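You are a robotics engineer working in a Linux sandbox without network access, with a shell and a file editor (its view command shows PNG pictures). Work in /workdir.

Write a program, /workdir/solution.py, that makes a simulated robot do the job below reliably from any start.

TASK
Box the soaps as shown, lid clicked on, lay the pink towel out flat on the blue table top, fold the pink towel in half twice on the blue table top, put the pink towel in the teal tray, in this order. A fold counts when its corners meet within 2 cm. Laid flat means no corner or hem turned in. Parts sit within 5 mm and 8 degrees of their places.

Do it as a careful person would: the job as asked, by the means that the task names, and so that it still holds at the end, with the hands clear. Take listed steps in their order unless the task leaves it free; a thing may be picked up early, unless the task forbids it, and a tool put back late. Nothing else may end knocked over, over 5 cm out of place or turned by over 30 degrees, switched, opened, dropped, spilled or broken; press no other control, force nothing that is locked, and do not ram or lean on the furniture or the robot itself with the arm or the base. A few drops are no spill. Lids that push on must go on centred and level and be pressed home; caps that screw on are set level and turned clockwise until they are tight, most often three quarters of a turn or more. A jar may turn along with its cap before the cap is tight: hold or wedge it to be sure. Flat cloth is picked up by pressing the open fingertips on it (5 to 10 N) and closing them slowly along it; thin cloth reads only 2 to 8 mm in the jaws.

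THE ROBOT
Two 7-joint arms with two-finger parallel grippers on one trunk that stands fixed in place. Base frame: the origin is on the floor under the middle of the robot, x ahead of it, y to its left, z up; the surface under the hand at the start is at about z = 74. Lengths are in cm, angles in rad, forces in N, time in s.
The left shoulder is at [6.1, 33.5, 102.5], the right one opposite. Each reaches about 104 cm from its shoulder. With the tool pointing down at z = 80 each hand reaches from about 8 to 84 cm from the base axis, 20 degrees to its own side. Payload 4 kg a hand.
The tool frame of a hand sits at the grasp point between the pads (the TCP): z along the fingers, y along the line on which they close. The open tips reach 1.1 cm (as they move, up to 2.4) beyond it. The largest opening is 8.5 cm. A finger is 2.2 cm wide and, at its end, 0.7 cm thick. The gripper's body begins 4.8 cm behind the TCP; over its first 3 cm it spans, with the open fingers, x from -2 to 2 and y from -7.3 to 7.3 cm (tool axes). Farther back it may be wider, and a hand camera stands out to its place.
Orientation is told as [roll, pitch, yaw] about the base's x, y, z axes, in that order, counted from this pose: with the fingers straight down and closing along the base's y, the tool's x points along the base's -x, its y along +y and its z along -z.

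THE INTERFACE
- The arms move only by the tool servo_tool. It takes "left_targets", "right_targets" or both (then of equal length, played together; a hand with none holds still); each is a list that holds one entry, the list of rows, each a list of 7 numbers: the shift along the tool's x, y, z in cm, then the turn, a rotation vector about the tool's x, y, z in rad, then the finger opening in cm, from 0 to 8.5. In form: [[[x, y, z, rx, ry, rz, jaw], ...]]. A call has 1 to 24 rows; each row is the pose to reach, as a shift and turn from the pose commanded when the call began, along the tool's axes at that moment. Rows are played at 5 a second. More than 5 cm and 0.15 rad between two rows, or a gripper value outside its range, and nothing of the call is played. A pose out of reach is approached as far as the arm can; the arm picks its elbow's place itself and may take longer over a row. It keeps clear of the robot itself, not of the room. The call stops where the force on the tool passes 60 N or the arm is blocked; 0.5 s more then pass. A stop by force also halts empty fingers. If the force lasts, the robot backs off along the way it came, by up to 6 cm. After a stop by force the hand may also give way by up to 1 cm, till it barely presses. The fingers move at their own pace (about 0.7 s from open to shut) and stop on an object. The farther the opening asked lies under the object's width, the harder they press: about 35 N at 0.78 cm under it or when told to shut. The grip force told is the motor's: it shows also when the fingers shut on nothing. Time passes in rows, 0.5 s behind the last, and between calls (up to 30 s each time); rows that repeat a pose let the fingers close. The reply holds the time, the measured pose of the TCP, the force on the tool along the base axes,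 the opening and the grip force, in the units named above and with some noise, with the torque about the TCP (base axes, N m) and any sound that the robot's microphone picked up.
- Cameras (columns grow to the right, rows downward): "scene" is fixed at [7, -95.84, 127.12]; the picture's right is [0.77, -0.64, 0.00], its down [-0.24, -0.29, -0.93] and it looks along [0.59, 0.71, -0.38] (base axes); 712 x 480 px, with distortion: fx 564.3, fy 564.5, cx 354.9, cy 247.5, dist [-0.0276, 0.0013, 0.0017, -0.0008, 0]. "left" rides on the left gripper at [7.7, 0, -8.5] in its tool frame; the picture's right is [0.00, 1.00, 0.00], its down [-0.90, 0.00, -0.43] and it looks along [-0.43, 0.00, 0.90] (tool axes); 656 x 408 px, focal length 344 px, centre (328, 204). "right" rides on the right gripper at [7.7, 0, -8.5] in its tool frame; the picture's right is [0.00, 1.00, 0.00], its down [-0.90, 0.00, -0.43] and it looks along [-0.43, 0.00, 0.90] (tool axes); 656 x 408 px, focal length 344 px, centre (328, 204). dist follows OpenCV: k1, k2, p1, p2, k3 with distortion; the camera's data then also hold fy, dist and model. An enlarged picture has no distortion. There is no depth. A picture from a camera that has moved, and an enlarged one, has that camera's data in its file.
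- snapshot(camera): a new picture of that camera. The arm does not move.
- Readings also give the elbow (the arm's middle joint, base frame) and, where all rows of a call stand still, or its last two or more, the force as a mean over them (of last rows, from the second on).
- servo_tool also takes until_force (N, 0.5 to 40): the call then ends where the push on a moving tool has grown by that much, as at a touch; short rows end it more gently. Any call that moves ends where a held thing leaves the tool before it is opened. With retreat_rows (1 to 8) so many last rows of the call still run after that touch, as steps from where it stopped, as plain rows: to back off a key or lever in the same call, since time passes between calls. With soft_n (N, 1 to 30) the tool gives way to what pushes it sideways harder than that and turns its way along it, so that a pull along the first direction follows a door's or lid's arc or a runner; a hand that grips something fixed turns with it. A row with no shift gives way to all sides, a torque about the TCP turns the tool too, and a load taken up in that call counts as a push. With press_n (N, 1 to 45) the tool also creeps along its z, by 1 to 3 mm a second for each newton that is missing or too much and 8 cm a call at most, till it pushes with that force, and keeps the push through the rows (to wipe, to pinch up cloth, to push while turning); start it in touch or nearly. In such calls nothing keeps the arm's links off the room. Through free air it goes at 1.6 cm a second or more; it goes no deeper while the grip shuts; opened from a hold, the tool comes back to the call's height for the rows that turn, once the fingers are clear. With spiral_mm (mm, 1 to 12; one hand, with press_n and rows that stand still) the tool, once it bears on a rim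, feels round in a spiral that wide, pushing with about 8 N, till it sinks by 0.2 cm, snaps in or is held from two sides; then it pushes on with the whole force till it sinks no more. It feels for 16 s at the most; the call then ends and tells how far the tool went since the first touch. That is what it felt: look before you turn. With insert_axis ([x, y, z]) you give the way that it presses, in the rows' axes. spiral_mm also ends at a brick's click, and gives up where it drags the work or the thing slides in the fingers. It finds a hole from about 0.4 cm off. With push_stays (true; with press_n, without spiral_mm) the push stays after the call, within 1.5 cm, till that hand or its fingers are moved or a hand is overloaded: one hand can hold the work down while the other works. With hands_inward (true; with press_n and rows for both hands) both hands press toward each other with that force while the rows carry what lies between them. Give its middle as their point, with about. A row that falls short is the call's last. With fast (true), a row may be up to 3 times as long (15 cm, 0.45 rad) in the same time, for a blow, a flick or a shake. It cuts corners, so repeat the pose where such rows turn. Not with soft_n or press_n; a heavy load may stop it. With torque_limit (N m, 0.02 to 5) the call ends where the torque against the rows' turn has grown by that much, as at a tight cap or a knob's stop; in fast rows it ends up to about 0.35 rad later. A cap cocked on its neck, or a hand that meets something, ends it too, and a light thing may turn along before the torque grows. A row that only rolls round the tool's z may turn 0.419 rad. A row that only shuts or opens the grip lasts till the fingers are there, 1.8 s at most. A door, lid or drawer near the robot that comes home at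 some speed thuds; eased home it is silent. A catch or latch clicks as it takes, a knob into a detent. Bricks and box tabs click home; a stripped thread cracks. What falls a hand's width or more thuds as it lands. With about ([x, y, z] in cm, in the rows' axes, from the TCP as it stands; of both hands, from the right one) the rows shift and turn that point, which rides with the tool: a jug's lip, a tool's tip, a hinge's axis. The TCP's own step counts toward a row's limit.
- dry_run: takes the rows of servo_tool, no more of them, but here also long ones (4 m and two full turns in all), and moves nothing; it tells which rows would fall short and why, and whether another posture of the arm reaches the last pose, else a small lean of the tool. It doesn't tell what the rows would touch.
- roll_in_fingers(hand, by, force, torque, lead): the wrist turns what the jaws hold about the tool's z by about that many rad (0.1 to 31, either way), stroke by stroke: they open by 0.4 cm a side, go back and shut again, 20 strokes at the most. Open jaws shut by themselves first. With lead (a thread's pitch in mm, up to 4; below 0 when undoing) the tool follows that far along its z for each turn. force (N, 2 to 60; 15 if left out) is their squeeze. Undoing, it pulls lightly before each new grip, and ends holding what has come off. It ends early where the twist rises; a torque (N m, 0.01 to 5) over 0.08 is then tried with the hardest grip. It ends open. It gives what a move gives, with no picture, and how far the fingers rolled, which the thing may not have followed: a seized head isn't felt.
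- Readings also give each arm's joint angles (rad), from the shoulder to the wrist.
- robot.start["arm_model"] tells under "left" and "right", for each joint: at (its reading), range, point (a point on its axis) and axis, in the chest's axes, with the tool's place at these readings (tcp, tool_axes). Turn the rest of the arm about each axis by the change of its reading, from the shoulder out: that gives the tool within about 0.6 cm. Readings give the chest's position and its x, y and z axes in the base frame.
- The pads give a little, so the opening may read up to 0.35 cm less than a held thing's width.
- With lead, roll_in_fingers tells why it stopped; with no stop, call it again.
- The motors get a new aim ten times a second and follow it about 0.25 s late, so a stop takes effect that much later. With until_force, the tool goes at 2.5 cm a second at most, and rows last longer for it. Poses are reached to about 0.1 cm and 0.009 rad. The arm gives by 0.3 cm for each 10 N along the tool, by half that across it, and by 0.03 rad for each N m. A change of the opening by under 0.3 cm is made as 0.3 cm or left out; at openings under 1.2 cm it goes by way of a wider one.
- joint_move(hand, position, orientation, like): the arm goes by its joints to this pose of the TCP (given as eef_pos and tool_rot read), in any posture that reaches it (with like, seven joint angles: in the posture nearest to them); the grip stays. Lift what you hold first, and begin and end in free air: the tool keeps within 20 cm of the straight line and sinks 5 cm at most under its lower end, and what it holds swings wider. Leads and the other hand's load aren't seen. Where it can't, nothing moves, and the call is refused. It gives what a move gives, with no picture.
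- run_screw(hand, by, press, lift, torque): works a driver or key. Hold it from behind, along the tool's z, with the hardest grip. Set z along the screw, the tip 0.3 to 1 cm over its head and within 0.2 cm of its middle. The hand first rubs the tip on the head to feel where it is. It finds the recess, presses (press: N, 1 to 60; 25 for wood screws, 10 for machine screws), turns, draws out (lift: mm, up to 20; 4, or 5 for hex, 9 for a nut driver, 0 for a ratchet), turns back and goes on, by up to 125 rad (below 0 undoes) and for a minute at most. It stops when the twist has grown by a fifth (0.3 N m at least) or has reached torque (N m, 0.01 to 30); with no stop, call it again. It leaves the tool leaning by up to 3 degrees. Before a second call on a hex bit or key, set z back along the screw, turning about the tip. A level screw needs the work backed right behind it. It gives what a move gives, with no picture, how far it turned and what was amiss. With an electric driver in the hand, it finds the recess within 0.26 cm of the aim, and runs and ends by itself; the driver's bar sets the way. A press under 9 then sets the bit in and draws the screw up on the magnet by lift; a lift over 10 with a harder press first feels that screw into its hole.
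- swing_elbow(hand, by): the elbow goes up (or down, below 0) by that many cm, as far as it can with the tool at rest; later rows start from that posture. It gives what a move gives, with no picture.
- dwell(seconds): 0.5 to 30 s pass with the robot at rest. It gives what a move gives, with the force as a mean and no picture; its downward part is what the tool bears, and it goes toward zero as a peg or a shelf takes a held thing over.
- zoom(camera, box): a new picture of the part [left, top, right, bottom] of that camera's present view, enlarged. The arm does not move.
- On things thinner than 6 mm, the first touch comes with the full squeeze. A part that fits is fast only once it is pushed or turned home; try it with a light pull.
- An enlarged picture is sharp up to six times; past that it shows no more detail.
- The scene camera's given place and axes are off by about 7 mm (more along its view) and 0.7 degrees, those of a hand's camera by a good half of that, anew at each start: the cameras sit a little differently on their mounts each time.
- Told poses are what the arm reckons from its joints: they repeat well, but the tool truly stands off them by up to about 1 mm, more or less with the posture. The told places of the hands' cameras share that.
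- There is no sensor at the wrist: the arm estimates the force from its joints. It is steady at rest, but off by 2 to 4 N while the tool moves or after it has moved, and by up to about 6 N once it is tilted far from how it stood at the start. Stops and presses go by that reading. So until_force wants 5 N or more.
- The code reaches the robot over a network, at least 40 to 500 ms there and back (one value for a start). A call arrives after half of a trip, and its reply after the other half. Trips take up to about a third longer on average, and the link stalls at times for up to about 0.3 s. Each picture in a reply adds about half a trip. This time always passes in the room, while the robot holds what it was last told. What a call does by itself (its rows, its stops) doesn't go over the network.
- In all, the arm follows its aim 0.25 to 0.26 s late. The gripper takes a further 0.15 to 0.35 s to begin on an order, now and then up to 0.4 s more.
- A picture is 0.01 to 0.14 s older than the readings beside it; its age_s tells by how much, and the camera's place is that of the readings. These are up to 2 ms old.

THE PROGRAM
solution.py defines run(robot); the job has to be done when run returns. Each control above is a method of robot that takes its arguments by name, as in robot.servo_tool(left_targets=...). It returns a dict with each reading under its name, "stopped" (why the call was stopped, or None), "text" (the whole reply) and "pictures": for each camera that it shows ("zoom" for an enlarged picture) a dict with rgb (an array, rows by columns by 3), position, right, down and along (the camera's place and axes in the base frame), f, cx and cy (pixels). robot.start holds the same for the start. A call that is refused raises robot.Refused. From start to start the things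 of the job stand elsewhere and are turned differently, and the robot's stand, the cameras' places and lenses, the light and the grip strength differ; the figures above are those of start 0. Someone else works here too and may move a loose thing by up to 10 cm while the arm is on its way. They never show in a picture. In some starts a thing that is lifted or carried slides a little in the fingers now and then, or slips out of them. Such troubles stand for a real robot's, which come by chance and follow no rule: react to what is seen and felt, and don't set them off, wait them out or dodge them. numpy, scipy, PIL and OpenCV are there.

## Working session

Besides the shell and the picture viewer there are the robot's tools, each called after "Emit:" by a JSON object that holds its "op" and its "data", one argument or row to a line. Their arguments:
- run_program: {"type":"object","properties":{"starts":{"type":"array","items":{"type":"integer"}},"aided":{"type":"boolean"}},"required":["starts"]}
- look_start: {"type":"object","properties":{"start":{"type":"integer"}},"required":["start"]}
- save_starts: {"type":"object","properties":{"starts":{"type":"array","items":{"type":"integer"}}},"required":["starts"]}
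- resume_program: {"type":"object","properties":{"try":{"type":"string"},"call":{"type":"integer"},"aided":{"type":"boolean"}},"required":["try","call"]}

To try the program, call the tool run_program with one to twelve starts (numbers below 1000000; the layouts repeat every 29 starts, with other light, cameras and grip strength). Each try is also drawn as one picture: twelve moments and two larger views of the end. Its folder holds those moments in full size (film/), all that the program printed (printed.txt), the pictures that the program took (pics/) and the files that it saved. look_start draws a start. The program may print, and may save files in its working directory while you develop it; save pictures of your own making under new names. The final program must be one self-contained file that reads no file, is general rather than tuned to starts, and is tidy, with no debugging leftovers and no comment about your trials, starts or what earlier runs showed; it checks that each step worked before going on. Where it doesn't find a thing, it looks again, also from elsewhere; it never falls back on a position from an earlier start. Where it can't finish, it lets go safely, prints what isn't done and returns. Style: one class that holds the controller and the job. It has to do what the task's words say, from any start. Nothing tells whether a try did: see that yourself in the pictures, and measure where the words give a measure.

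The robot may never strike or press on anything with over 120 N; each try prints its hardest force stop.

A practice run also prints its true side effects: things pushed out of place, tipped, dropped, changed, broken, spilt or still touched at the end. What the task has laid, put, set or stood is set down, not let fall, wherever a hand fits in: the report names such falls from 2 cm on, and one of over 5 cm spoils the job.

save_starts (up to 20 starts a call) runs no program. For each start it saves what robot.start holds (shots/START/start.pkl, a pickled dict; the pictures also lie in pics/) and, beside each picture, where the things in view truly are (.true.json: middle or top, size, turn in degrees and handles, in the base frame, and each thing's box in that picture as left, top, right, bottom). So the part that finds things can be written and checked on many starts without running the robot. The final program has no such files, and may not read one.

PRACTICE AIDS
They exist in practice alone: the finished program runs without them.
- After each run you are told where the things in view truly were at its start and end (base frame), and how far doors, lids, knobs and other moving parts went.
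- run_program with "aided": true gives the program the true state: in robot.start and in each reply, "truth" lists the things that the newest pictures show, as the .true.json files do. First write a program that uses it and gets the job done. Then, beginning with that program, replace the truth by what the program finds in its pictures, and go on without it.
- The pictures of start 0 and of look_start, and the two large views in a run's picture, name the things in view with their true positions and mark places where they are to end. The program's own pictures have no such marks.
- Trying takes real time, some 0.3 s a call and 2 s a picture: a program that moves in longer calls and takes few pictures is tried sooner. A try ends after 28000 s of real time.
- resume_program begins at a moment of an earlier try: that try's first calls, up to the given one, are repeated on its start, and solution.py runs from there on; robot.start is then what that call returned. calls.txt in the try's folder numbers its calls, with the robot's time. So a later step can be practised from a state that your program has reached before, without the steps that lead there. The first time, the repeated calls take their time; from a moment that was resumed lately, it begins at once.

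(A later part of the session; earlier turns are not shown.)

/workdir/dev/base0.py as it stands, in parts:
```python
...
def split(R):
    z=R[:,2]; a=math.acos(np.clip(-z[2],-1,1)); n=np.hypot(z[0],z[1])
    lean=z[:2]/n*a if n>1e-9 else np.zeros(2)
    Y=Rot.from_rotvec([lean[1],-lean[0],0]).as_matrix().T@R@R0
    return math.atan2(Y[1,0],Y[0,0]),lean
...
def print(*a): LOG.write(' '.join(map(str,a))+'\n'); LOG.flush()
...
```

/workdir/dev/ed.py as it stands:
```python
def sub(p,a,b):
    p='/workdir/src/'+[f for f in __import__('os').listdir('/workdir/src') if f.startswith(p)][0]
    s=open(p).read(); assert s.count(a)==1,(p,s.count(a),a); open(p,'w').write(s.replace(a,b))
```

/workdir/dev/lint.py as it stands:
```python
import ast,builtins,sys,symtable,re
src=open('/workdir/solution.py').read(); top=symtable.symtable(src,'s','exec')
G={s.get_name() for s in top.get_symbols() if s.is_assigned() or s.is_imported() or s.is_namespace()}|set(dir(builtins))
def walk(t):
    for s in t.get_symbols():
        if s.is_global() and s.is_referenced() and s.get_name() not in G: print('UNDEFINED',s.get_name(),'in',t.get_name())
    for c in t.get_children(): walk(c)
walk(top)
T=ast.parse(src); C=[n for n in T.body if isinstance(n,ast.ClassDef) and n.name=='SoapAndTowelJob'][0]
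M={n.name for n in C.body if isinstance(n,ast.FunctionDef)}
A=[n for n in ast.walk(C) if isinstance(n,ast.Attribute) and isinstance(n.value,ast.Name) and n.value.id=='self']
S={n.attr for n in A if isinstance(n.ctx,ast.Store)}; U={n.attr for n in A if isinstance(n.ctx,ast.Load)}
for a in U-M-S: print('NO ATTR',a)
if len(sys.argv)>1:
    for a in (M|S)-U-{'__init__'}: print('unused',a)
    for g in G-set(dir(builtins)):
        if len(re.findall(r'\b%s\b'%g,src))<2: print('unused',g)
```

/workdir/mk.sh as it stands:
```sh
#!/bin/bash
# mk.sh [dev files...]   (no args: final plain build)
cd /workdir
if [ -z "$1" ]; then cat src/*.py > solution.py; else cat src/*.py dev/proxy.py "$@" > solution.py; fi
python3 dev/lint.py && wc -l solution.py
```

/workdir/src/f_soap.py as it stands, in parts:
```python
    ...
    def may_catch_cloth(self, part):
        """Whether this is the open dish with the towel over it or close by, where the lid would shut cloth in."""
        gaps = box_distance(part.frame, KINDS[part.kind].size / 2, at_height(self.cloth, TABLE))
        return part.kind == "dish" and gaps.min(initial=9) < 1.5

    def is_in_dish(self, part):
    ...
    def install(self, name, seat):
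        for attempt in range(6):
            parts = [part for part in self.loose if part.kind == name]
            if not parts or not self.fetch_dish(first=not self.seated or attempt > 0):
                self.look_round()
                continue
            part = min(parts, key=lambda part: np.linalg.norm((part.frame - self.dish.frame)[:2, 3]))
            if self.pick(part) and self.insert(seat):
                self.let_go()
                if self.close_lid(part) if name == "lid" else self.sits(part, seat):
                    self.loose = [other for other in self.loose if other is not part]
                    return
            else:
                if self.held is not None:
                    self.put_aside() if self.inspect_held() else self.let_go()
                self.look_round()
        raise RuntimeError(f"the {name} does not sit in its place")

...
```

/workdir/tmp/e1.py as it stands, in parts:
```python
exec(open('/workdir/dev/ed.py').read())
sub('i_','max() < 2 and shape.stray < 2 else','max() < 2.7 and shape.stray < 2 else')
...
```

Emit:
{"op": "run_program", "data": {
  "starts": [16,24,25,8,161,169],
  "aided": true
}}

```text
start 16: the program ran to its end; ended at 450 s after 250 calls; force stops 0; side effects: none; picture: runs/067_start16/film.png
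truly, at the start (base frame, cm): soap dish middle [64.3, 22.6, 75.1], turned -92.0 degrees; drain grid middle [54.5, 32.8, 75.4], turned -108.0 degrees; green soap middle [44.6, 27.3, 75.2], turned 56.0 degrees; green soap middle [60.8, 45.8, 75.2], turned 175.0 degrees; soap dish lid middle [77.7, 32.3, 75.4], turned 102.0 degrees; pink towel middle [59.9, 9.4, 76.1], its own corners [[69.5, 10.8, 74.3], [61.6, -0.2, 74.3], [59.8, -5.0, 76.4], [58.6, 22.4, 74.8]], 31% lying open; blue table top top [74.2, 2.0, 74.0], turned -90.0 degrees; towel tray top [62.5, -32.5, 74.4], turned -107.0 degrees
truly, at the end (base frame, cm): soap dish middle [56.3, 36.9, 75.1], turned -1.0 degrees; soap dish lid middle [56.3, 36.9, 76.6], turned 180.0 degrees; pink towel middle [60.0, 9.5, 76.0], its own corners [[69.5, 10.7, 74.3], [61.6, -0.2, 74.3], [59.8, -5.0, 76.4], [58.5, 22.4, 74.8]], 32% lying open; blue table top top [74.2, 2.0, 74.0], turned -90.0 degrees; towel tray top [62.5, -32.5, 74.4], turned -107.0 degrees; teal tray middle [62.5, -32.5, 75.7], turned -107.0 degrees

start 24: the program ran to its end; ended at 258 s after 144 calls; force stops 0; side effects: none; picture: runs/067_start24/film.png
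truly, at the start (base frame, cm): soap dish middle [66.7, 14.8, 75.1], turned -138.0 degrees; drain grid middle [51.0, 21.9, 75.4], turned -108.0 degrees; green soap middle [47.5, 40.3, 75.2], turned 6.0 degrees; green soap middle [48.0, 6.5, 75.2], turned -44.0 degrees; soap dish lid middle [87.3, 30.1, 75.4], turned 93.0 degrees; pink towel middle [66.1, -1.6, 76.1], its own corners [[75.6, -0.6, 74.3], [67.8, -11.4, 74.3], [66.3, -16.1, 75.8], [64.9, 11.2, 76.9]], 30% lying open; blue table top top [74.2, -3.0, 74.0], turned -90.0 degrees; towel tray top [54.8, -36.3, 74.4], turned -90.0 degrees; teal tray middle [54.8, -36.3, 75.7], turned -90.0 degrees
truly, at the end (base frame, cm): soap dish middle [56.3, 35.7, 75.1], turned -180.0 degrees; soap dish lid middle [56.3, 35.7, 76.6], turned -180.0 degrees; pink towel middle [66.1, -1.5, 76.0], its own corners [[75.6, -0.6, 74.3], [67.8, -11.4, 74.3], [66.3, -16.1, 75.8], [63.8, 11.4, 74.3]], 30% lying open; towel tray top [54.8, -36.3, 74.4], turned -90.0 degrees; teal tray middle [54.8, -36.3, 75.7], turned -90.0 degrees

start 25: the program ran to its end; ended at 267 s after 128 calls; force stops 0; side effects: none; picture: runs/067_start25/film.png
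truly, at the start (base frame, cm): soap dish middle [61.0, 18.1, 75.1], turned -95.0 degrees; drain grid middle [49.3, 42.5, 75.4], turned 66.0 degrees; green soap middle [36.8, 27.3, 75.2], turned 92.0 degrees; green soap middle [37.7, 16.5, 75.2], turned -149.0 degrees; soap dish lid middle [70.6, 36.5, 75.4], turned 150.0 degrees; pink towel middle [52.4, 2.3, 76.0], its own corners [[61.4, 5.9, 74.3], [56.3, -6.6, 74.3], [55.8, -12.2, 75.9], [49.0, 14.3, 74.8]], 31% lying open; blue table top top [64.2, 2.0, 74.0], turned -90.0 degrees; towel tray top [48.4, -30.8, 74.4], turned -92.0 degrees; teal tray middle [48.4, -30.8, 75.7], turned -92.0 degrees; leaflet middle [80.3, -9.8, 87.3], turned -88.0 degrees
truly, at the end (base frame, cm): soap dish middle [46.3, 36.0, 75.1], turned 0.0 degrees; soap dish lid middle [46.3, 36.0, 76.6], turned 180.0 degrees; pink towel middle [52.4, 2.3, 76.0], its own corners [[61.4, 5.9, 74.3], [56.3, -6.6, 74.3], [55.8, -12.2, 75.9], [49.0, 14.3, 74.8]], 31% lying open; blue table top top [64.2, 2.0, 74.0], turned -90.0 degrees; towel tray top [48.4, -30.8, 74.4], turned -92.0 degrees; teal tray middle [48.4, -30.8, 75.7], turned -92.0 degrees

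start 8: the program ran to its end; ended at 272 s after 172 calls; force stops 0; side effects: none; picture: runs/067_start8/film.png
truly, at the start (base frame, cm): soap dish middle [64.7, 16.7, 75.1], turned -110.0 degrees; drain grid middle [47.4, 12.8, 75.4], turned -106.0 degrees; green soap middle [48.8, 39.4, 75.2], turned 11.0 degrees; green soap middle [45.4, 25.0, 75.2], turned 14.0 degrees; soap dish lid middle [79.1, 26.0, 75.4], turned 171.0 degrees; pink towel middle [65.5, -3.2, 76.0], its own corners [[74.9, -1.0, 74.3], [68.0, -12.8, 74.3], [67.7, -17.7, 74.7], [63.3, 8.5, 74.9]], 30% lying open; blue table top top [74.2, -8.0, 74.0], turned -90.0 degrees; towel tray top [58.3, -42.7, 74.4], turned -115.0 degrees
truly, at the end (base frame, cm): soap dish middle [56.3, 35.8, 75.1], turned 180.0 degrees; soap dish lid middle [56.3, 35.8, 76.6], turned 180.0 degrees; pink towel middle [65.5, -3.2, 76.0], its own corners [[74.9, -1.0, 74.3], [68.0, -12.8, 74.3], [67.7, -17.7, 74.7], [63.3, 8.5, 74.9]], 30% lying open; blue table top top [74.2, -8.0, 74.0], turned -90.0 degrees; teal tray middle [58.3, -42.7, 75.7], turned -115.0 degrees

start 161: the program ran to its end; ended at 275 s after 155 calls; force stops 0; side effects: none; picture: runs/067_start161/film.png
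truly, at the start (base frame, cm): soap dish middle [64.3, 22.5, 75.1], turned -92.0 degrees; drain grid middle [54.5, 32.8, 75.4], turned -108.0 degrees; green soap middle [44.6, 27.3, 75.2], turned 56.0 degrees; green soap middle [60.8, 45.8, 75.2], turned 175.0 degrees; soap dish lid middle [77.7, 32.3, 75.4], turned 102.0 degrees; pink towel middle [59.9, 9.4, 76.1], its own corners [[69.5, 10.8, 74.3], [61.6, -0.2, 74.3], [59.8, -5.0, 76.4], [58.6, 22.3, 74.8]], 31% lying open; blue table top top [74.2, 2.0, 74.0], turned -90.0 degrees; towel tray top [62.5, -32.5, 74.4], turned -107.0 degrees; teal tray middle [62.5, -32.5, 75.7], turned -107.0 degrees
truly, at the end (base frame, cm): soap dish middle [56.2, 37.1, 75.1], turned 0.0 degrees; soap dish lid middle [56.2, 37.1, 76.6], turned 180.0 degrees; pink towel middle [60.0, 9.5, 76.0], its own corners [[69.5, 10.6, 74.3], [61.6, -0.2, 74.3], [59.8, -5.0, 76.4], [58.6, 22.4, 74.8]], 32% lying open; teal tray middle [62.5, -32.5, 75.7], turned -107.0 degrees

start 169: the program ran to its end; ended at 232 s after 142 calls; force stops 0; side effects: none; picture: runs/067_start169/film.png
truly, at the start (base frame, cm): soap dish middle [66.7, 14.8, 75.1], turned -138.0 degrees; drain grid middle [51.0, 21.9, 75.4], turned -108.0 degrees; green soap middle [47.5, 40.3, 75.2], turned 6.0 degrees; green soap middle [48.0, 6.5, 75.2], turned -44.0 degrees; soap dish lid middle [87.3, 30.1, 75.4], turned 93.0 degrees; pink towel middle [66.1, -1.6, 76.1], its own corners [[75.6, -0.6, 74.3], [67.8, -11.3, 74.3], [66.3, -16.0, 75.8], [64.9, 11.2, 76.9]], 30% lying open; blue table top top [74.2, -3.0, 74.0], turned -90.0 degrees; towel tray top [54.8, -36.3, 74.4], turned -90.0 degrees; teal tray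 middle [54.8, -36.3, 75.7], turned -90.0 degrees
truly, at the end (base frame, cm): soap dish middle [56.3, 35.7, 75.1], turned 180.0 degrees; soap dish lid middle [56.3, 35.7, 76.6], turned 180.0 degrees; pink towel middle [66.1, -1.5, 76.0], its own corners [[75.6, -0.6, 74.3], [67.8, -11.3, 74.3], [66.3, -16.1, 75.8], [63.9, 11.4, 74.4]], 30% lying open; towel tray top [54.8, -36.3, 74.4], turned -90.0 degrees; teal tray middle [54.8, -36.3, 75.7], turned -90.0 degrees
```

```bash
cd /workdir; cut -c1-210 runs/067_start16/log.txt | grep -v "settle_posture" | head -90; for s in 24 25 8 161 169; do echo == $s; grep "slide \|map_cloth\|look_round\|put_aside\|install\|check_box\|!" runs/067_start$s/log.txt | cut -c1-110; done
```

```text
#15 34s map_cloth [view,view,view,view,view,view] -> None gap -0.9
#18 54s plan_slide dish(64.32,22.55,74.00 y87.9 t0 m0.78 v1.00) -> [1.2, 4.3, 0.0] 
 #24 66s slide dish(65.48,26.89,74.00 y87.9 t0 m0.78 v1.00) -> None 
#27 69s map_cloth [view] -> None gap 1.5
   ! #36 row 3 (left hand): the held thing left the tool; the comman
#36 86s pick grid(54.54,32.96,78.14 y72.6 t0 m0.95 v0.72) -> False 
#46 98s map_cloth [view,view,view] -> None gap 1.5
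 #46 98s look_round  -> None 
#55 120s pick grid(54.49,32.85,78.15 y72.5 t0 m0.95 v0.71) -> True 
#57 122s insert [0,0,0.40] -> False 
#62 133s put_aside  -> None 
#69 142s map_cloth [view,view,view] -> None gap 1.5
 #69 142s look_round  -> None 
#78 164s pick grid(52.06,40.18,78.16 y88.5 t0 m0.94 v0.71) -> True 
#83 172s insert [0,0,0.40] -> True 
#87 177s sits grid(65.58,26.93,74.40 y88.4 t0 m0.97 v0.71) [0,0,0.40] -> True TRUE dish(65.5,26.8,74.0 y-92 t0) grid(65.6,26.9,74.4 y-92 t0) soap(44.6,27.3,74.0 y56 t0) soap(60.8,45.8,74.0 y175 t0) lid(77.7,32.
#87 177s install grid [0,0,0.40] -> None 
#93 186s pick soap(60.87,45.81,74.00 y175.0 t0 m0.00 v0.51) -> False 
#103 198s map_cloth [view,view,view] -> None gap 1.5
 #103 198s look_round  -> None 
#112 218s pick soap(68.66,39.68,78.17 y173.2 t0 m0.95 v0.57) -> True 
#114 222s insert [3.30,0,0.90] -> False 
#119 231s put_aside  -> None 
#126 240s map_cloth [view,view,view] -> None gap 1.5
 #126 240s look_round  -> None 
#128 249s plan_slide dish(65.60,26.91,74.00 y88.5 t0 m1.00 v1.00) -> [0.0, 1.5, 0.0] 
 #134 259s slide dish(65.60,28.41,74.00 y88.5 t0 m1.00 v1.00) -> None 
#137 262s map_cloth [view] -> None gap 3.0
#146 277s pick soap(56.10,30.38,78.13 y88.1 t0 m0.97 v0.56) -> True 
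#150 282s insert [3.30,0,0.90] -> True 
#154 288s sits soap(65.61,31.38,74.90 y88.6 t0 m0.76 v1.00) [3.30,0,0.90] -> True TRUE dish(65.5,28.1,74.0 y-91 t0) grid(65.6,28.2,74.4 y-92 t0) soap(44.6,27.3,74.0 y56 t0) soap(65.6,31.4,74.9 y89 t0) lid(77.7,
#154 288s install soap [3.30,0,0.90] -> None 
#161 302s pick soap(44.64,27.33,78.07 y56.1 t0 m0.95 v0.59) -> True 
   ! #162 row 8 (left hand): the held thing left the tool; the comman
#163 304s insert [-3.30,0,0.90] -> False 
#173 316s map_cloth [view,view,view] -> None gap 2.7
 #173 316s look_round  -> None 
#182 337s pick soap(52.18,26.67,78.10 y19.7 t0 m0.97 v0.58) -> True 
#187 347s insert [-3.30,0,0.90] -> True 
#191 352s sits soap(65.57,25.03,74.90 y88.6 t0 m1.00 v1.00) [-3.30,0,0.90] -> True TRUE dish(65.5,28.1,74.0 y-91 t0) grid(65.6,28.2,74.4 y-92 t0) soap(65.5,24.9,74.9 y-91 t0) soap(65.6,31.4,74.9 y89 t0) lid(77.
#191 352s install soap [-3.30,0,0.90] -> None 
 #196 360s plan_slide lid(77.86,32.45,74.00 y101.7 t0 m1.00 v1.00) -> [-3.0, 0.0, 0.0] 
 #202 372s slide lid(74.86,32.45,74.00 y101.7 t0 m1.00 v1.00) -> None 
 #205 376s map_cloth [view] -> None gap 2.8
#214 394s pick lid(75.02,32.33,78.48 y101.7 t0 m0.99 v0.55) -> True 
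   ! #220 {'heard': 'snap'}
#220 403s insert [0,0,1.20] -> True 
#222 407s close_lid lid(65.71,28.22,75.17 y88.9 t1 m0.86 v0.79) -> True TRUE dish(65.8,28.1,74.0 y-91 t0) grid(65.8,28.2,74.4 y-91 t0) soap(65.7,25.0,74.9 y-91 t0) soap(65.8,31.5,74.9 y89 t0) lid(65.8,28.1,75.2
#222 407s install lid [0,0,1.20] -> None 
DUMP boxed call 222
#226 414s see_towel  -> towel 
      TRUE [[69.5,10.7,74.3],[61.6,-0.2,74.3],[59.8,-5.0,76.4],[58.5,22.4,74.8]] top 79.9 open 0.32
#235 427s pick box(65.83,28.26,75.17 y89.1 t0 m0.98 v0.54) -> True 
 #243 440s park_box  -> True 
#243 440s make_room towel -> False lane 5.2 near 39.2 far 70.8 
#246 444s see_towel  -> towel 
      TRUE [[69.5,10.7,74.3],[61.6,-0.2,74.3],[59.8,-5.0,76.4],[58.5,22.4,74.8]] top 79.9 open 0.32
TRUE dish(56.3,36.9,74.0 y-1 t0) grid(56.3,37.0,74.4 y-1 t0) soap(59.5,36.9,74.9 y-1 t0) soap(53.0,36.9,74.9 y179 t0) lid(56.3,36.9,75.2 y180 t0)
#248 447s check_box  -> None 
DUMP end call 250
END 12:23:17 449.50 429 steps 4
== 24
#15 35s map_cloth [view,view,view,view,view,view] -> None gap -1.1
#20 55s plan_slide dish(66.82,14.76,74.00 y42.2 t0 m0.90 v1.00) -> [-3.6, 2.7, 0.0] 
 #26 67s slide dish(63.25,17.50,74.00 y42.2 t0 m0.90 v1.00) -> None 
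#29 70s map_cloth [view] -> None gap 1.7
   ! #46 row 5 (left hand): it sank and bears again, or is held from
#50 109s install grid [0,0,0.40] -> None 
#65 133s install soap [3.30,0,0.90] -> None 
#81 157s install soap [-3.30,0,0.90] -> None 
 #86 164s plan_slide lid(87.44,29.96,74.00 y93.4 t0 m1.00 v1.00) -> [-13.5, 0.0, 0.0] 
 #92 177s slide lid(73.94,29.96,74.00 y93.4 t0 m1.00 v1.00) -> None 
 #95 180s map_cloth [view] -> None gap 1.6
   ! #109 {'heard': 'snap'}
#111 213s install lid [0,0,1.20] -> None 
#142 255s check_box  -> None 
== 25
#15 38s map_cloth [view,view,view,view,view,view] -> None gap 0.1
#20 62s plan_slide dish(61.07,18.25,74.00 y85.0 t0 m0.96 v1.00) -> [1.1, 2.8, 0.0] 
 #26 75s slide dish(62.22,21.02,74.00 y85.0 t0 m0.96 v1.00) -> None 
#29 79s map_cloth [view] -> None gap 3.1
#48 114s install grid [0,0,0.40] -> None 
#63 143s install soap [3.30,0,0.90] -> None 
#78 170s install soap [-3.30,0,0.90] -> None 
   ! #93 {'heard': 'snap'}
#95 206s install lid [0,0,1.20] -> None 
#126 263s check_box  -> None 
== 8
#15 34s map_cloth [view,view,view,view,view,view] -> None gap 0.9
#18 51s plan_slide dish(64.72,16.69,74.00 y69.9 t0 m0.99 v1.00) -> [-1.1, 2.8, 0.0] 
 #24 62s slide dish(63.57,19.46,74.00 y69.9 t0 m0.99 v1.00) -> None 
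#27 65s map_cloth [view] -> None gap 4.2
   ! #39 row 3 (left hand): the held thing left the tool; the comman
#63 117s install grid [0,0,0.40] -> None 
   ! #71 row 5 (left hand): the held thing left the tool; the comman
#82 139s map_cloth [view,view,view] -> None gap 4.0
 #82 139s look_round  -> None 
#99 168s install soap [3.30,0,0.90] -> None 
#114 188s install soap [-3.30,0,0.90] -> None 
 #119 195s plan_slide lid(79.32,25.95,74.00 y171.2 t0 m1.00 v1.00) -> [-4.2, 4.2, 0.0] 
 #125 205s slide lid(75.08,30.19,74.00 y171.2 t0 m1.00 v1.00) -> None 
 #128 208s map_cloth [view] -> None gap 3.2
   ! #142 {'heard': 'snap'}
#144 234s install lid [0,0,1.20] -> None 
#170 269s check_box  -> None 
== 161
#15 35s map_cloth [view,view,view,view,view,view] -> None gap -1.1
#18 54s plan_slide dish(64.40,22.40,74.00 y87.9 t0 m0.77 v1.00) -> [1.2, 4.3, 0.0] 
 #24 67s slide dish(65.57,26.75,74.00 y87.9 t0 m0.77 v1.00) -> None 
#27 70s map_cloth [view] -> None gap 1.8
#44 97s install grid [0,0,0.40] -> None 
#59 121s install soap [3.30,0,0.90] -> None 
   ! #67 row 8 (left hand): the held thing left the tool; the comman
#78 148s map_cloth [view,view,view] -> None gap 1.7
 #78 148s look_round  -> None 
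#96 184s install soap [-3.30,0,0.90] -> None 
 #101 192s plan_slide lid(77.80,32.28,74.00 y101.6 t0 m1.00 v1.00) -> [-3.0, 0.0, 0.0] 
 #107 202s slide lid(74.80,32.28,74.00 y101.6 t0 m1.00 v1.00) -> None 
 #110 205s map_cloth [view] -> None gap 1.7
   ! #125 {'heard': 'snap'}
#127 234s install lid [0,0,1.20] -> None 
#153 272s check_box  -> None 
== 169
#15 34s map_cloth [view,view,view,view,view,view] -> None gap -1.1
#20 52s plan_slide dish(66.76,14.88,74.00 y42.4 t0 m0.91 v1.00) -> [-3.2, 3.2, 0.0] 
 #26 64s slide dish(63.58,18.06,74.00 y42.4 t0 m0.91 v1.00) -> None 
#29 67s map_cloth [view] -> None gap 2.5
#49 94s install grid [0,0,0.40] -> None 
#64 116s install soap [3.30,0,0.90] -> None 
#79 138s install soap [-3.30,0,0.90] -> None 
 #84 144s plan_slide lid(87.46,30.17,74.00 y93.5 t0 m1.00 v1.00) -> [-13.4, 1.8, 0.0] 
 #90 156s slide lid(74.07,31.93,74.00 y93.5 t0 m1.00 v1.00) -> None 
 #93 159s map_cloth [view] -> None gap 2.2
   ! #107 {'heard': 'snap'}
#109 189s install lid [0,0,1.20] -> None 
#140 230s check_box  -> None 
```

```bash
cd /workdir; python3 - <<'E'
exec(open('/workdir/dev/ed.py').read())
sub('f_','''gaps.min(initial=9) < 1.5
''','''gaps.min(initial=9) < (1.5 if self.held is None else 0.7)
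''')
sub('f_','for attempt in range(6):','for attempt in range(8):')
E
./mk.sh; cp solution.py bak/final_1227.py; awk 'length>120' solution.py; python3 -c "
import solution; print('ok')"
```

```text
1819 solution.py
ok
```

Emit:
{"op": "run_program", "data": {
  "starts": [32,33,28,45,53,47,36,38,40,43,44,34]
}}

```text
start 32: the program ran to its end; ended at 1071 s after 502 calls; force stops 0; side effects: none; picture: runs/068_start32/film.png
truly, at the start (base frame, cm): soap dish middle [58.4, 34.0, 75.1], turned -172.0 degrees; drain grid middle [43.0, 15.1, 75.4], turned -10.0 degrees; green soap middle [39.2, 32.8, 75.2], turned 73.0 degrees; green soap middle [57.3, 7.3, 75.2], turned 68.0 degrees; soap dish lid middle [62.9, 20.8, 75.4], turned -5.0 degrees; pink towel middle [50.4, -8.6, 76.0], its own corners [[60.0, -7.3, 74.4], [51.7, -18.3, 74.3], [49.3, -22.9, 76.1], [50.3, 3.7, 74.5]], 29% lying open; blue table top top [69.2, -8.0, 74.0], turned -90.0 degrees; towel tray top [58.1, -39.5, 74.4], turned -99.0 degrees
truly, at the end (base frame, cm): soap dish middle [58.4, 33.9, 75.1], turned -172.0 degrees; soap dish lid middle [58.4, 33.9, 76.6], turned 8.0 degrees; pink towel middle [57.6, -38.6, 75.6], its own corners [[49.9, -30.4, 75.9], [50.1, -30.0, 75.4], [50.8, -30.3, 74.7], [51.0, -30.1, 76.4]], 26% lying open; blue table top top [69.2, -8.0, 74.0], turned -90.0 degrees; towel tray top [58.1, -39.5, 74.4], turned -99.0 degrees; teal tray middle [58.1, -39.5, 75.7], turned -99.0 degrees

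start 33: the program ran to its end; ended at 583 s after 243 calls; force stops 0; side effects: none; picture: runs/068_start33/film.png
truly, at the start (base frame, cm): soap dish middle [58.4, 38.4, 75.1], turned 85.0 degrees; drain grid middle [48.0, 31.5, 75.4], turned -75.0 degrees; green soap middle [50.4, 18.0, 75.2], turned 6.0 degrees; green soap middle [42.3, 6.9, 75.2], turned -55.0 degrees; soap dish lid middle [78.7, 24.5, 75.4], turned -73.0 degrees; pink towel middle [49.7, -5.9, 76.0], its own corners [[57.9, 0.1, 74.5], [56.3, -13.8, 74.3], [58.8, -17.5, 74.8], [40.4, 3.6, 75.0]], 32% lying open; blue table top top [69.2, -3.0, 74.0], turned -90.0 degrees; towel tray top [53.1, -41.2, 74.4], turned -63.0 degrees; teal tray middle [53.1, -41.2, 75.7], turned -63.0 degrees; leaflet middle [84.2, -10.6, 87.3], turned -82.0 degrees
truly, at the end (base frame, cm): soap dish middle [58.6, 38.0, 75.1], turned 85.0 degrees; soap dish lid middle [58.6, 38.0, 76.6], turned 85.0 degrees; pink towel middle [52.2, -42.5, 75.7], its own corners [[42.2, -38.3, 77.2], [41.8, -39.0, 74.7], [41.8, -38.9, 75.3], [41.8, -38.9, 75.9]], 26% lying open; blue table top top [69.2, -3.0, 74.0], turned -90.0 degrees; towel tray top [53.1, -41.2, 74.4], turned -63.0 degrees; teal tray middle [53.1, -41.2, 75.7], turned -63.0 degrees

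start 28: the program ran to its end; ended at 1170 s after 525 calls; force stops 0; side effects: none; picture: runs/068_start28/film.png
truly, at the start (base frame, cm): soap dish middle [53.1, 36.6, 75.1], turned 62.0 degrees; drain grid middle [37.9, 22.7, 75.4], turned -127.0 degrees; green soap middle [51.1, 22.6, 75.2], turned 3.0 degrees; green soap middle [34.7, 2.6, 75.2], turned 70.0 degrees; soap dish lid middle [80.1, 20.3, 75.4], turned -147.0 degrees; pink towel middle [51.8, -4.4, 76.0], its own corners [[61.0, -0.8, 74.3], [55.8, -13.3, 74.3], [55.4, -19.1, 76.0], [48.6, 7.8, 75.2]], 31% lying open; blue table top top [64.2, -3.0, 74.0], turned -90.0 degrees; towel tray top [44.0, -38.2, 74.4], turned -90.0 degrees; leaflet middle [76.0, -14.8, 87.3], turned -85.0 degrees; teal tray middle [44.0, -38.2, 75.7], turned -90.0 degrees
truly, at the end (base frame, cm): soap dish lid middle [46.3, 35.8, 76.6], turned 180.0 degrees; pink towel middle [42.9, -38.1, 75.6], its own corners [[36.4, -29.3, 76.5], [34.8, -30.4, 74.7], [35.0, -30.3, 75.3], [34.9, -29.4, 75.6]], 27% lying open; towel tray top [44.0, -38.2, 74.4], turned -90.0 degrees; teal tray middle [44.0, -38.2, 75.7], turned -90.0 degrees; leaflet middle [77.0, -14.7, 87.3], turned -86.0 degrees

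start 45: the program ran to its end; ended at 3487 s after 1576 calls; force stops 0; side effects: none; picture: runs/068_start45/film.png
truly, at the start (base frame, cm): soap dish middle [64.3, 22.5, 75.1], turned -92.0 degrees; drain grid middle [54.5, 32.8, 75.4], turned -108.0 degrees; green soap middle [44.6, 27.3, 75.2], turned 56.0 degrees; green soap middle [60.8, 45.8, 75.2], turned 175.0 degrees; soap dish lid middle [77.7, 32.3, 75.4], turned 102.0 degrees; pink towel middle [59.9, 9.4, 76.1], its own corners [[69.5, 10.8, 74.3], [61.6, -0.2, 74.3], [59.8, -5.0, 76.4], [58.6, 22.3, 74.8]], 31% lying open; blue table top top [74.2, 2.0, 74.0], turned -90.0 degrees; towel tray top [62.5, -32.5, 74.4], turned -107.0 degrees; teal tray middle [62.5, -32.5, 75.7], turned -107.0 degrees
truly, at the end (base frame, cm): soap dish middle [56.3, 36.6, 75.1], turned 0.0 degrees; soap dish lid middle [56.3, 36.6, 76.6], turned 0.0 degrees; pink towel middle [61.4, -32.7, 75.7], its own corners [[55.6, -23.0, 76.0], [55.8, -23.0, 75.4], [55.9, -23.3, 74.7], [56.5, -23.4, 76.5]], 26% lying open; towel tray top [62.4, -32.5, 74.4], turned -107.0 degrees; teal tray middle [62.4, -32.5, 75.7], turned -107.0 degrees

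start 53: the program ran to its end; ended at 671 s after 343 calls; force stops 0; side effects: none; picture: runs/068_start53/film.png
truly, at the start (base frame, cm): soap dish middle [66.7, 14.8, 75.1], turned -138.0 degrees; drain grid middle [51.0, 21.9, 75.4], turned -108.0 degrees; green soap middle [47.5, 40.3, 75.2], turned 6.0 degrees; green soap middle [48.0, 6.5, 75.2], turned -44.0 degrees; soap dish lid middle [87.3, 30.1, 75.4], turned 93.0 degrees; pink towel middle [66.1, -1.6, 76.1], its own corners [[75.6, -0.6, 74.3], [67.8, -11.4, 74.3], [66.3, -16.1, 75.8], [64.9, 11.2, 76.9]], 30% lying open; blue table top top [74.2, -3.0, 74.0], turned -90.0 degrees; towel tray top [54.8, -36.3, 74.4], turned -90.0 degrees; teal tray middle [54.8, -36.3, 75.7], turned -90.0 degrees
truly, at the end (base frame, cm): soap dish middle [56.4, 35.7, 75.1], turned -180.0 degrees; soap dish lid middle [56.4, 35.7, 76.6], turned 180.0 degrees; pink towel middle [53.0, -35.9, 75.9], its own corners [[45.1, -28.6, 75.8], [44.4, -28.8, 75.2], [44.8, -28.4, 74.7], [45.5, -28.1, 76.5]], 25% lying open; towel tray top [54.8, -36.3, 74.4], turned -90.0 degrees; teal tray middle [54.8, -36.3, 75.7], turned -90.0 degrees

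start 47: the program ran to its end; ended at 1157 s after 490 calls; force stops 0; side effects: none; picture: runs/068_start47/film.png
truly, at the start (base frame, cm): soap dish middle [58.3, 27.0, 75.1], turned 89.0 degrees; drain grid middle [50.1, 35.4, 75.4], turned -102.0 degrees; green soap middle [64.3, 40.9, 75.2], turned -117.0 degrees; green soap middle [44.8, 11.4, 75.2], turned 83.0 degrees; soap dish lid middle [84.7, 23.2, 75.4], turned 121.0 degrees; pink towel middle [58.0, -0.1, 76.0], its own corners [[67.6, -0.1, 74.3], [58.4, -10.3, 74.3], [57.5, -14.1, 76.6], [58.7, 12.0, 74.9]], 30% lying open; blue table top top [69.2, -3.0, 74.0], turned -90.0 degrees; towel tray top [54.1, -30.9, 74.4], turned -90.0 degrees; teal tray middle [54.1, -30.9, 75.7], turned -90.0 degrees; leaflet middle [81.7, -8.7, 87.3], turned -85.0 degrees
truly, at the end (base frame, cm): soap dish middle [51.3, 35.8, 75.1], turned 180.0 degrees; soap dish lid middle [51.3, 35.8, 76.6], turned 180.0 degrees; pink towel middle [53.3, -31.3, 76.0], its own corners [[46.3, -24.0, 74.8], [45.9, -23.3, 77.3], [45.9, -23.7, 75.8], [46.2, -23.6, 75.3]], 25% lying open; blue table top top [69.2, -3.0, 74.0], turned -90.0 degrees; towel tray top [53.9, -30.9, 74.4], turned -89.0 degrees; teal tray middle [53.9, -30.9, 75.7], turned -89.0 degrees

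start 36: the program ran to its end; ended at 653 s after 277 calls; force stops 0; side effects: none; picture: runs/068_start36/film.png
truly, at the start (base frame, cm): soap dish middle [58.5, 30.8, 75.1], turned -96.0 degrees; drain grid middle [48.9, 22.8, 75.4], turned -98.0 degrees; green soap middle [40.9, 37.2, 75.2], turned 11.0 degrees; green soap middle [39.8, 9.8, 75.2], turned -95.0 degrees; soap dish lid middle [81.4, 30.8, 75.4], turned -63.0 degrees; pink towel middle [53.1, -2.7, 76.0], its own corners [[62.4, -0.2, 74.4], [57.2, -12.0, 74.3], [58.2, -15.5, 75.3], [49.7, 8.7, 75.0]], 28% lying open; blue table top top [69.2, 2.0, 74.0], turned -90.0 degrees; towel tray top [50.3, -30.6, 74.4], turned -83.0 degrees; teal tray middle [50.3, -30.6, 75.7], turned -83.0 degrees; leaflet middle [85.2, -2.2, 87.3], turned -80.0 degrees
truly, at the end (base frame, cm): soap dish middle [51.5, 36.6, 75.1], turned -180.0 degrees; soap dish lid middle [51.5, 36.6, 76.6], turned 0.0 degrees; pink towel middle [49.9, -30.1, 75.8], its own corners [[41.9, -22.9, 76.7], [40.8, -23.8, 74.7], [41.0, -23.9, 75.3], [41.0, -23.3, 75.8]], 25% lying open; blue table top top [69.2, 2.0, 74.0], turned -90.0 degrees; towel tray top [50.3, -30.6, 74.4], turned -83.0 degrees; teal tray middle [50.3, -30.6, 75.7], turned -83.0 degrees

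start 38: the program ran to its end; ended at 598 s after 247 calls; force stops 0; side effects: none; picture: runs/068_start38/film.png
truly, at the start (base frame, cm): soap dish middle [39.7, 35.8, 75.1], turned 21.0 degrees; drain grid middle [44.3, 48.7, 75.4], turned 164.0 degrees; green soap middle [52.1, 15.9, 75.2], turned -117.0 degrees; green soap middle [37.4, 24.8, 75.2], turned -71.0 degrees; soap dish lid middle [58.7, 29.7, 75.4], turned 82.0 degrees; pink towel middle [44.4, -2.0, 76.0], its own corners [[54.1, -3.6, 74.3], [43.9, -11.8, 74.3], [41.9, -16.2, 74.5], [46.7, 8.7, 75.7]], 30% lying open; blue table top top [64.2, 2.0, 74.0], turned -90.0 degrees; towel tray top [53.7, -32.5, 74.4], turned -73.0 degrees; leaflet middle [81.4, -6.3, 87.3], turned -88.0 degrees; teal tray middle [53.7, -32.5, 75.7], turned -73.0 degrees
truly, at the end (base frame, cm): soap dish middle [39.7, 35.7, 75.1], turned 20.0 degrees; soap dish lid middle [39.7, 35.7, 76.6], turned 20.0 degrees; pink towel middle [53.1, -32.4, 75.6], its own corners [[42.9, -28.4, 75.9], [42.6, -27.8, 75.4], [43.1, -28.2, 74.7], [43.5, -27.7, 76.3]], 26% lying open; blue table top top [64.2, 2.0, 74.0], turned -90.0 degrees; towel tray top [53.7, -32.5, 74.4], turned -73.0 degrees; teal tray middle [53.7, -32.5, 75.7], turned -73.0 degrees

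start 40: the program ran to its end; ended at 610 s after 299 calls; force stops 0; side effects: none; picture: runs/068_start40/film.png
truly, at the start (base frame, cm): soap dish middle [60.9, 15.8, 75.1], turned -97.0 degrees; drain grid middle [46.0, 26.1, 75.4], turned 18.0 degrees; green soap middle [45.5, 39.0, 75.2], turned 147.0 degrees; green soap middle [43.2, -2.3, 75.2], turned 178.0 degrees; soap dish lid middle [74.9, 26.3, 75.4], turned -100.0 degrees; pink towel middle [54.2, -11.9, 76.1], its own corners [[63.7, -10.1, 75.6], [55.9, -21.5, 74.3], [53.7, -26.7, 76.0], [53.6, 0.3, 75.0]], 29% lying open; blue table top top [69.2, -8.0, 74.0], turned -90.0 degrees; towel tray top [60.9, -46.4, 74.4], turned -91.0 degrees; teal tray middle [60.9, -46.4, 75.7], turned -91.0 degrees; leaflet middle [88.5, -9.9, 87.3], turned -83.0 degrees
truly, at the end (base frame, cm): soap dish middle [51.3, 35.7, 75.1], turned 0.0 degrees; soap dish lid middle [51.3, 35.7, 76.6], turned 180.0 degrees; pink towel middle [60.2, -45.8, 75.8], its own corners [[52.1, -37.9, 75.8], [52.2, -37.9, 75.3], [52.9, -37.9, 74.7], [52.3, -37.9, 76.4]], 25% lying open; blue table top top [69.2, -8.0, 74.0], turned -90.0 degrees; towel tray top [60.4, -46.4, 74.4], turned -91.0 degrees; teal tray middle [60.4, -46.4, 75.7], turned -91.0 degrees

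start 43: the program ran to its end; ended at 2169 s after 1045 calls; force stops 0; side effects: none; picture: runs/068_start43/film.png
truly, at the start (base frame, cm): soap dish middle [56.3, 9.5, 75.1], turned -4.0 degrees; drain grid middle [61.5, 23.7, 75.4], turned -128.0 degrees; green soap middle [43.5, 27.2, 75.2], turned -32.0 degrees; green soap middle [48.8, -5.3, 75.2], turned 148.0 degrees; soap dish lid middle [77.7, 17.8, 75.4], turned -94.0 degrees; pink towel middle [57.8, -16.5, 76.1], its own corners [[66.7, -13.1, 74.3], [61.8, -25.7, 74.3], [61.2, -31.3, 74.3], [54.6, -4.7, 74.9]], 30% lying open; blue table top top [74.2, -13.0, 74.0], turned -90.0 degrees; towel tray top [58.6, -43.1, 74.4], turned -95.0 degrees; teal tray middle [58.6, -43.1, 75.7], turned -95.0 degrees
truly, at the end (base frame, cm): soap dish middle [56.2, 35.8, 75.1], turned 0.0 degrees; soap dish lid middle [56.2, 35.8, 76.6], turned 0.0 degrees; pink towel middle [57.2, -42.3, 75.6], its own corners [[50.2, -34.2, 76.8], [49.9, -34.2, 74.7], [49.8, -34.2, 75.3], [49.4, -34.2, 75.8]], 26% lying open; blue table top top [74.2, -13.0, 74.0], turned -90.0 degrees; towel tray top [57.9, -42.9, 74.4], turned -95.0 degrees; teal tray middle [57.9, -42.9, 75.7], turned -95.0 degrees

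start 44: the program ran to its end; ended at 3722 s after 1473 calls; force stops 0; side effects: none; picture: runs/068_start44/film.png
truly, at the start (base frame, cm): soap dish middle [57.9, 23.0, 75.1], turned 24.0 degrees; drain grid middle [51.9, 37.1, 75.4], turned 162.0 degrees; green soap middle [43.8, 51.2, 75.2], turned -14.0 degrees; green soap middle [44.0, 18.6, 75.2], turned -168.0 degrees; soap dish lid middle [77.2, 27.8, 75.4], turned 21.0 degrees; pink towel middle [50.8, -2.3, 76.1], its own corners [[60.6, -3.9, 74.3], [50.2, -12.1, 74.3], [48.0, -16.4, 75.5], [53.6, 7.9, 75.7]], 30% lying open; blue table top top [64.2, 2.0, 74.0], turned -90.0 degrees; towel tray top [47.6, -31.7, 74.4], turned -102.0 degrees; teal tray middle [47.6, -31.7, 75.7], turned -102.0 degrees; leaflet middle [76.7, -6.0, 87.3], turned -87.0 degrees
truly, at the end (base frame, cm): soap dish middle [46.1, 36.5, 75.1], turned 0.0 degrees; soap dish lid middle [46.1, 36.5, 76.6], turned 0.0 degrees; pink towel middle [46.9, -31.8, 75.5], its own corners [[40.1, -23.3, 74.7], [41.1, -22.9, 77.2], [40.2, -22.6, 75.8], [40.2, -22.3, 75.2]], 26% lying open; blue table top top [64.2, 2.0, 74.0], turned -90.0 degrees; towel tray top [47.7, -32.1, 74.4], turned -101.0 degrees; teal tray middle [47.7, -32.1, 75.7], turned -101.0 degrees

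start 34: the program ran to its end; ended at 504 s after 242 calls; force stops 0; side effects: none; picture: runs/068_start34/film.png
truly, at the start (base frame, cm): soap dish middle [69.3, 38.5, 75.1], turned -84.0 degrees; drain grid middle [53.7, 24.1, 75.4], turned -86.0 degrees; green soap middle [45.1, 32.1, 75.2], turned -138.0 degrees; green soap middle [63.8, 22.3, 75.2], turned -166.0 degrees; soap dish lid middle [81.0, 22.6, 75.4], turned 102.0 degrees; pink towel middle [58.2, -5.1, 76.1], its own corners [[67.8, -2.4, 74.3], [62.2, -14.2, 74.3], [61.4, -19.4, 74.5], [54.4, 6.9, 75.8]], 31% lying open; blue table top top [74.2, -3.0, 74.0], turned -90.0 degrees; towel tray top [67.6, -31.6, 74.4], turned -93.0 degrees
truly, at the end (base frame, cm): soap dish middle [69.5, 38.5, 75.1], turned -85.0 degrees; soap dish lid middle [69.5, 38.5, 76.6], turned 95.0 degrees; pink towel middle [67.2, -31.1, 75.8], its own corners [[60.4, -22.9, 77.2], [59.5, -23.2, 74.9], [59.5, -23.8, 75.4], [59.7, -23.0, 76.4]], 25% lying open; towel tray top [67.6, -31.6, 74.4], turned -93.0 degrees; teal tray middle [67.6, -31.6, 75.7], turned -93.0 degrees
```

```bash
cd /workdir; cmp solution.py bak/final_1227.py && echo same; for d in runs/068_start*; do echo "$d: [$(cat $d/printed.txt | tr '\n' ' ' | cut -c1-200)]"; done
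python3 - <<'E'
import numpy as np
from scipy.spatial.distance import pdist
C={32:[[49.9,-30.4],[50.1,-30.0],[50.8,-30.3],[51.0,-30.1]],33:[[42.2,-38.3],[41.8,-39.0],[41.8,-38.9],[41.8,-38.9]],
28:[[36.4,-29.3],[34.8,-30.4],[35.0,-30.3],[34.9,-29.4]],45:[[55.6,-23.0],[55.8,-23.0],[55.9,-23.3],[56.5,-23.4]],
53:[[45.1,-28.6],[44.4,-28.8],[44.8,-28.4],[45.5,-28.1]],47:[[46.3,-24.0],[45.9,-23.3],[45.9,-23.7],[46.2,-23.6]],
36:[[41.9,-22.9],[40.8,-23.8],[41.0,-23.9],[41.0,-23.3]],38:[[42.9,-28.4],[42.6,-27.8],[43.1,-28.2],[43.5,-27.7]],
40:[[52.1,-37.9],[52.2,-37.9],[52.9,-37.9],[52.3,-37.9]],43:[[50.2,-34.2],[49.9,-34.2],[49.8,-34.2],[49.4,-34.2]],
44:[[40.1,-23.3],[41.1,-22.9],[40.2,-22.6],[40.2,-22.3]],34:[[60.4,-22.9],[59.5,-23.2],[59.5,-23.8],[59.7,-23.0]]}
for k,c in C.items(): print(k,'%.2f'%pdist(np.array(c)).max())
import glob,cv2
def num(f): return int(f.split('/')[-1].split('_')[0])
ims=[]
for k in C:
    D='runs/068_start%d'%k
    z=sorted(glob.glob(D+'/pics/*zoom.png'),key=num)[-1]
    r=[g for g in sorted(glob.glob(D+'/pics/*right.png'),key=num) if num(g)<num(z)][-2]
    l=sorted(glob.glob(D+'/pics/*left.png'),key=num)[-1]
    for x in (l,r,z):
        im=cv2.resize(cv2.imread(x),(320,200),interpolation=cv2.INTER_AREA); cv2.putText(im,'%d %s'%(k,x.split('/')[-1][:-4]),(4,16),0,0.5,(0,255,255),2); ims.append(im)
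cv2.imwrite('tmp/m.png',np.vstack([np.hstack(ims[i:i+6]) for i in range(0,len(ims),6)]))
E
```

```text
same
runs/068_start28: []
runs/068_start32: []
runs/068_start33: []
runs/068_start34: []
runs/068_start36: []
runs/068_start38: []
runs/068_start40: []
runs/068_start43: []
runs/068_start44: []
runs/068_start45: []
runs/068_start47: []
runs/068_start53: []
32 1.14
33 0.81
28 1.94
45 0.98
53 1.30
47 0.81
36 1.42
38 0.92
40 0.80
43 0.80
44 1.08
34 1.27
```

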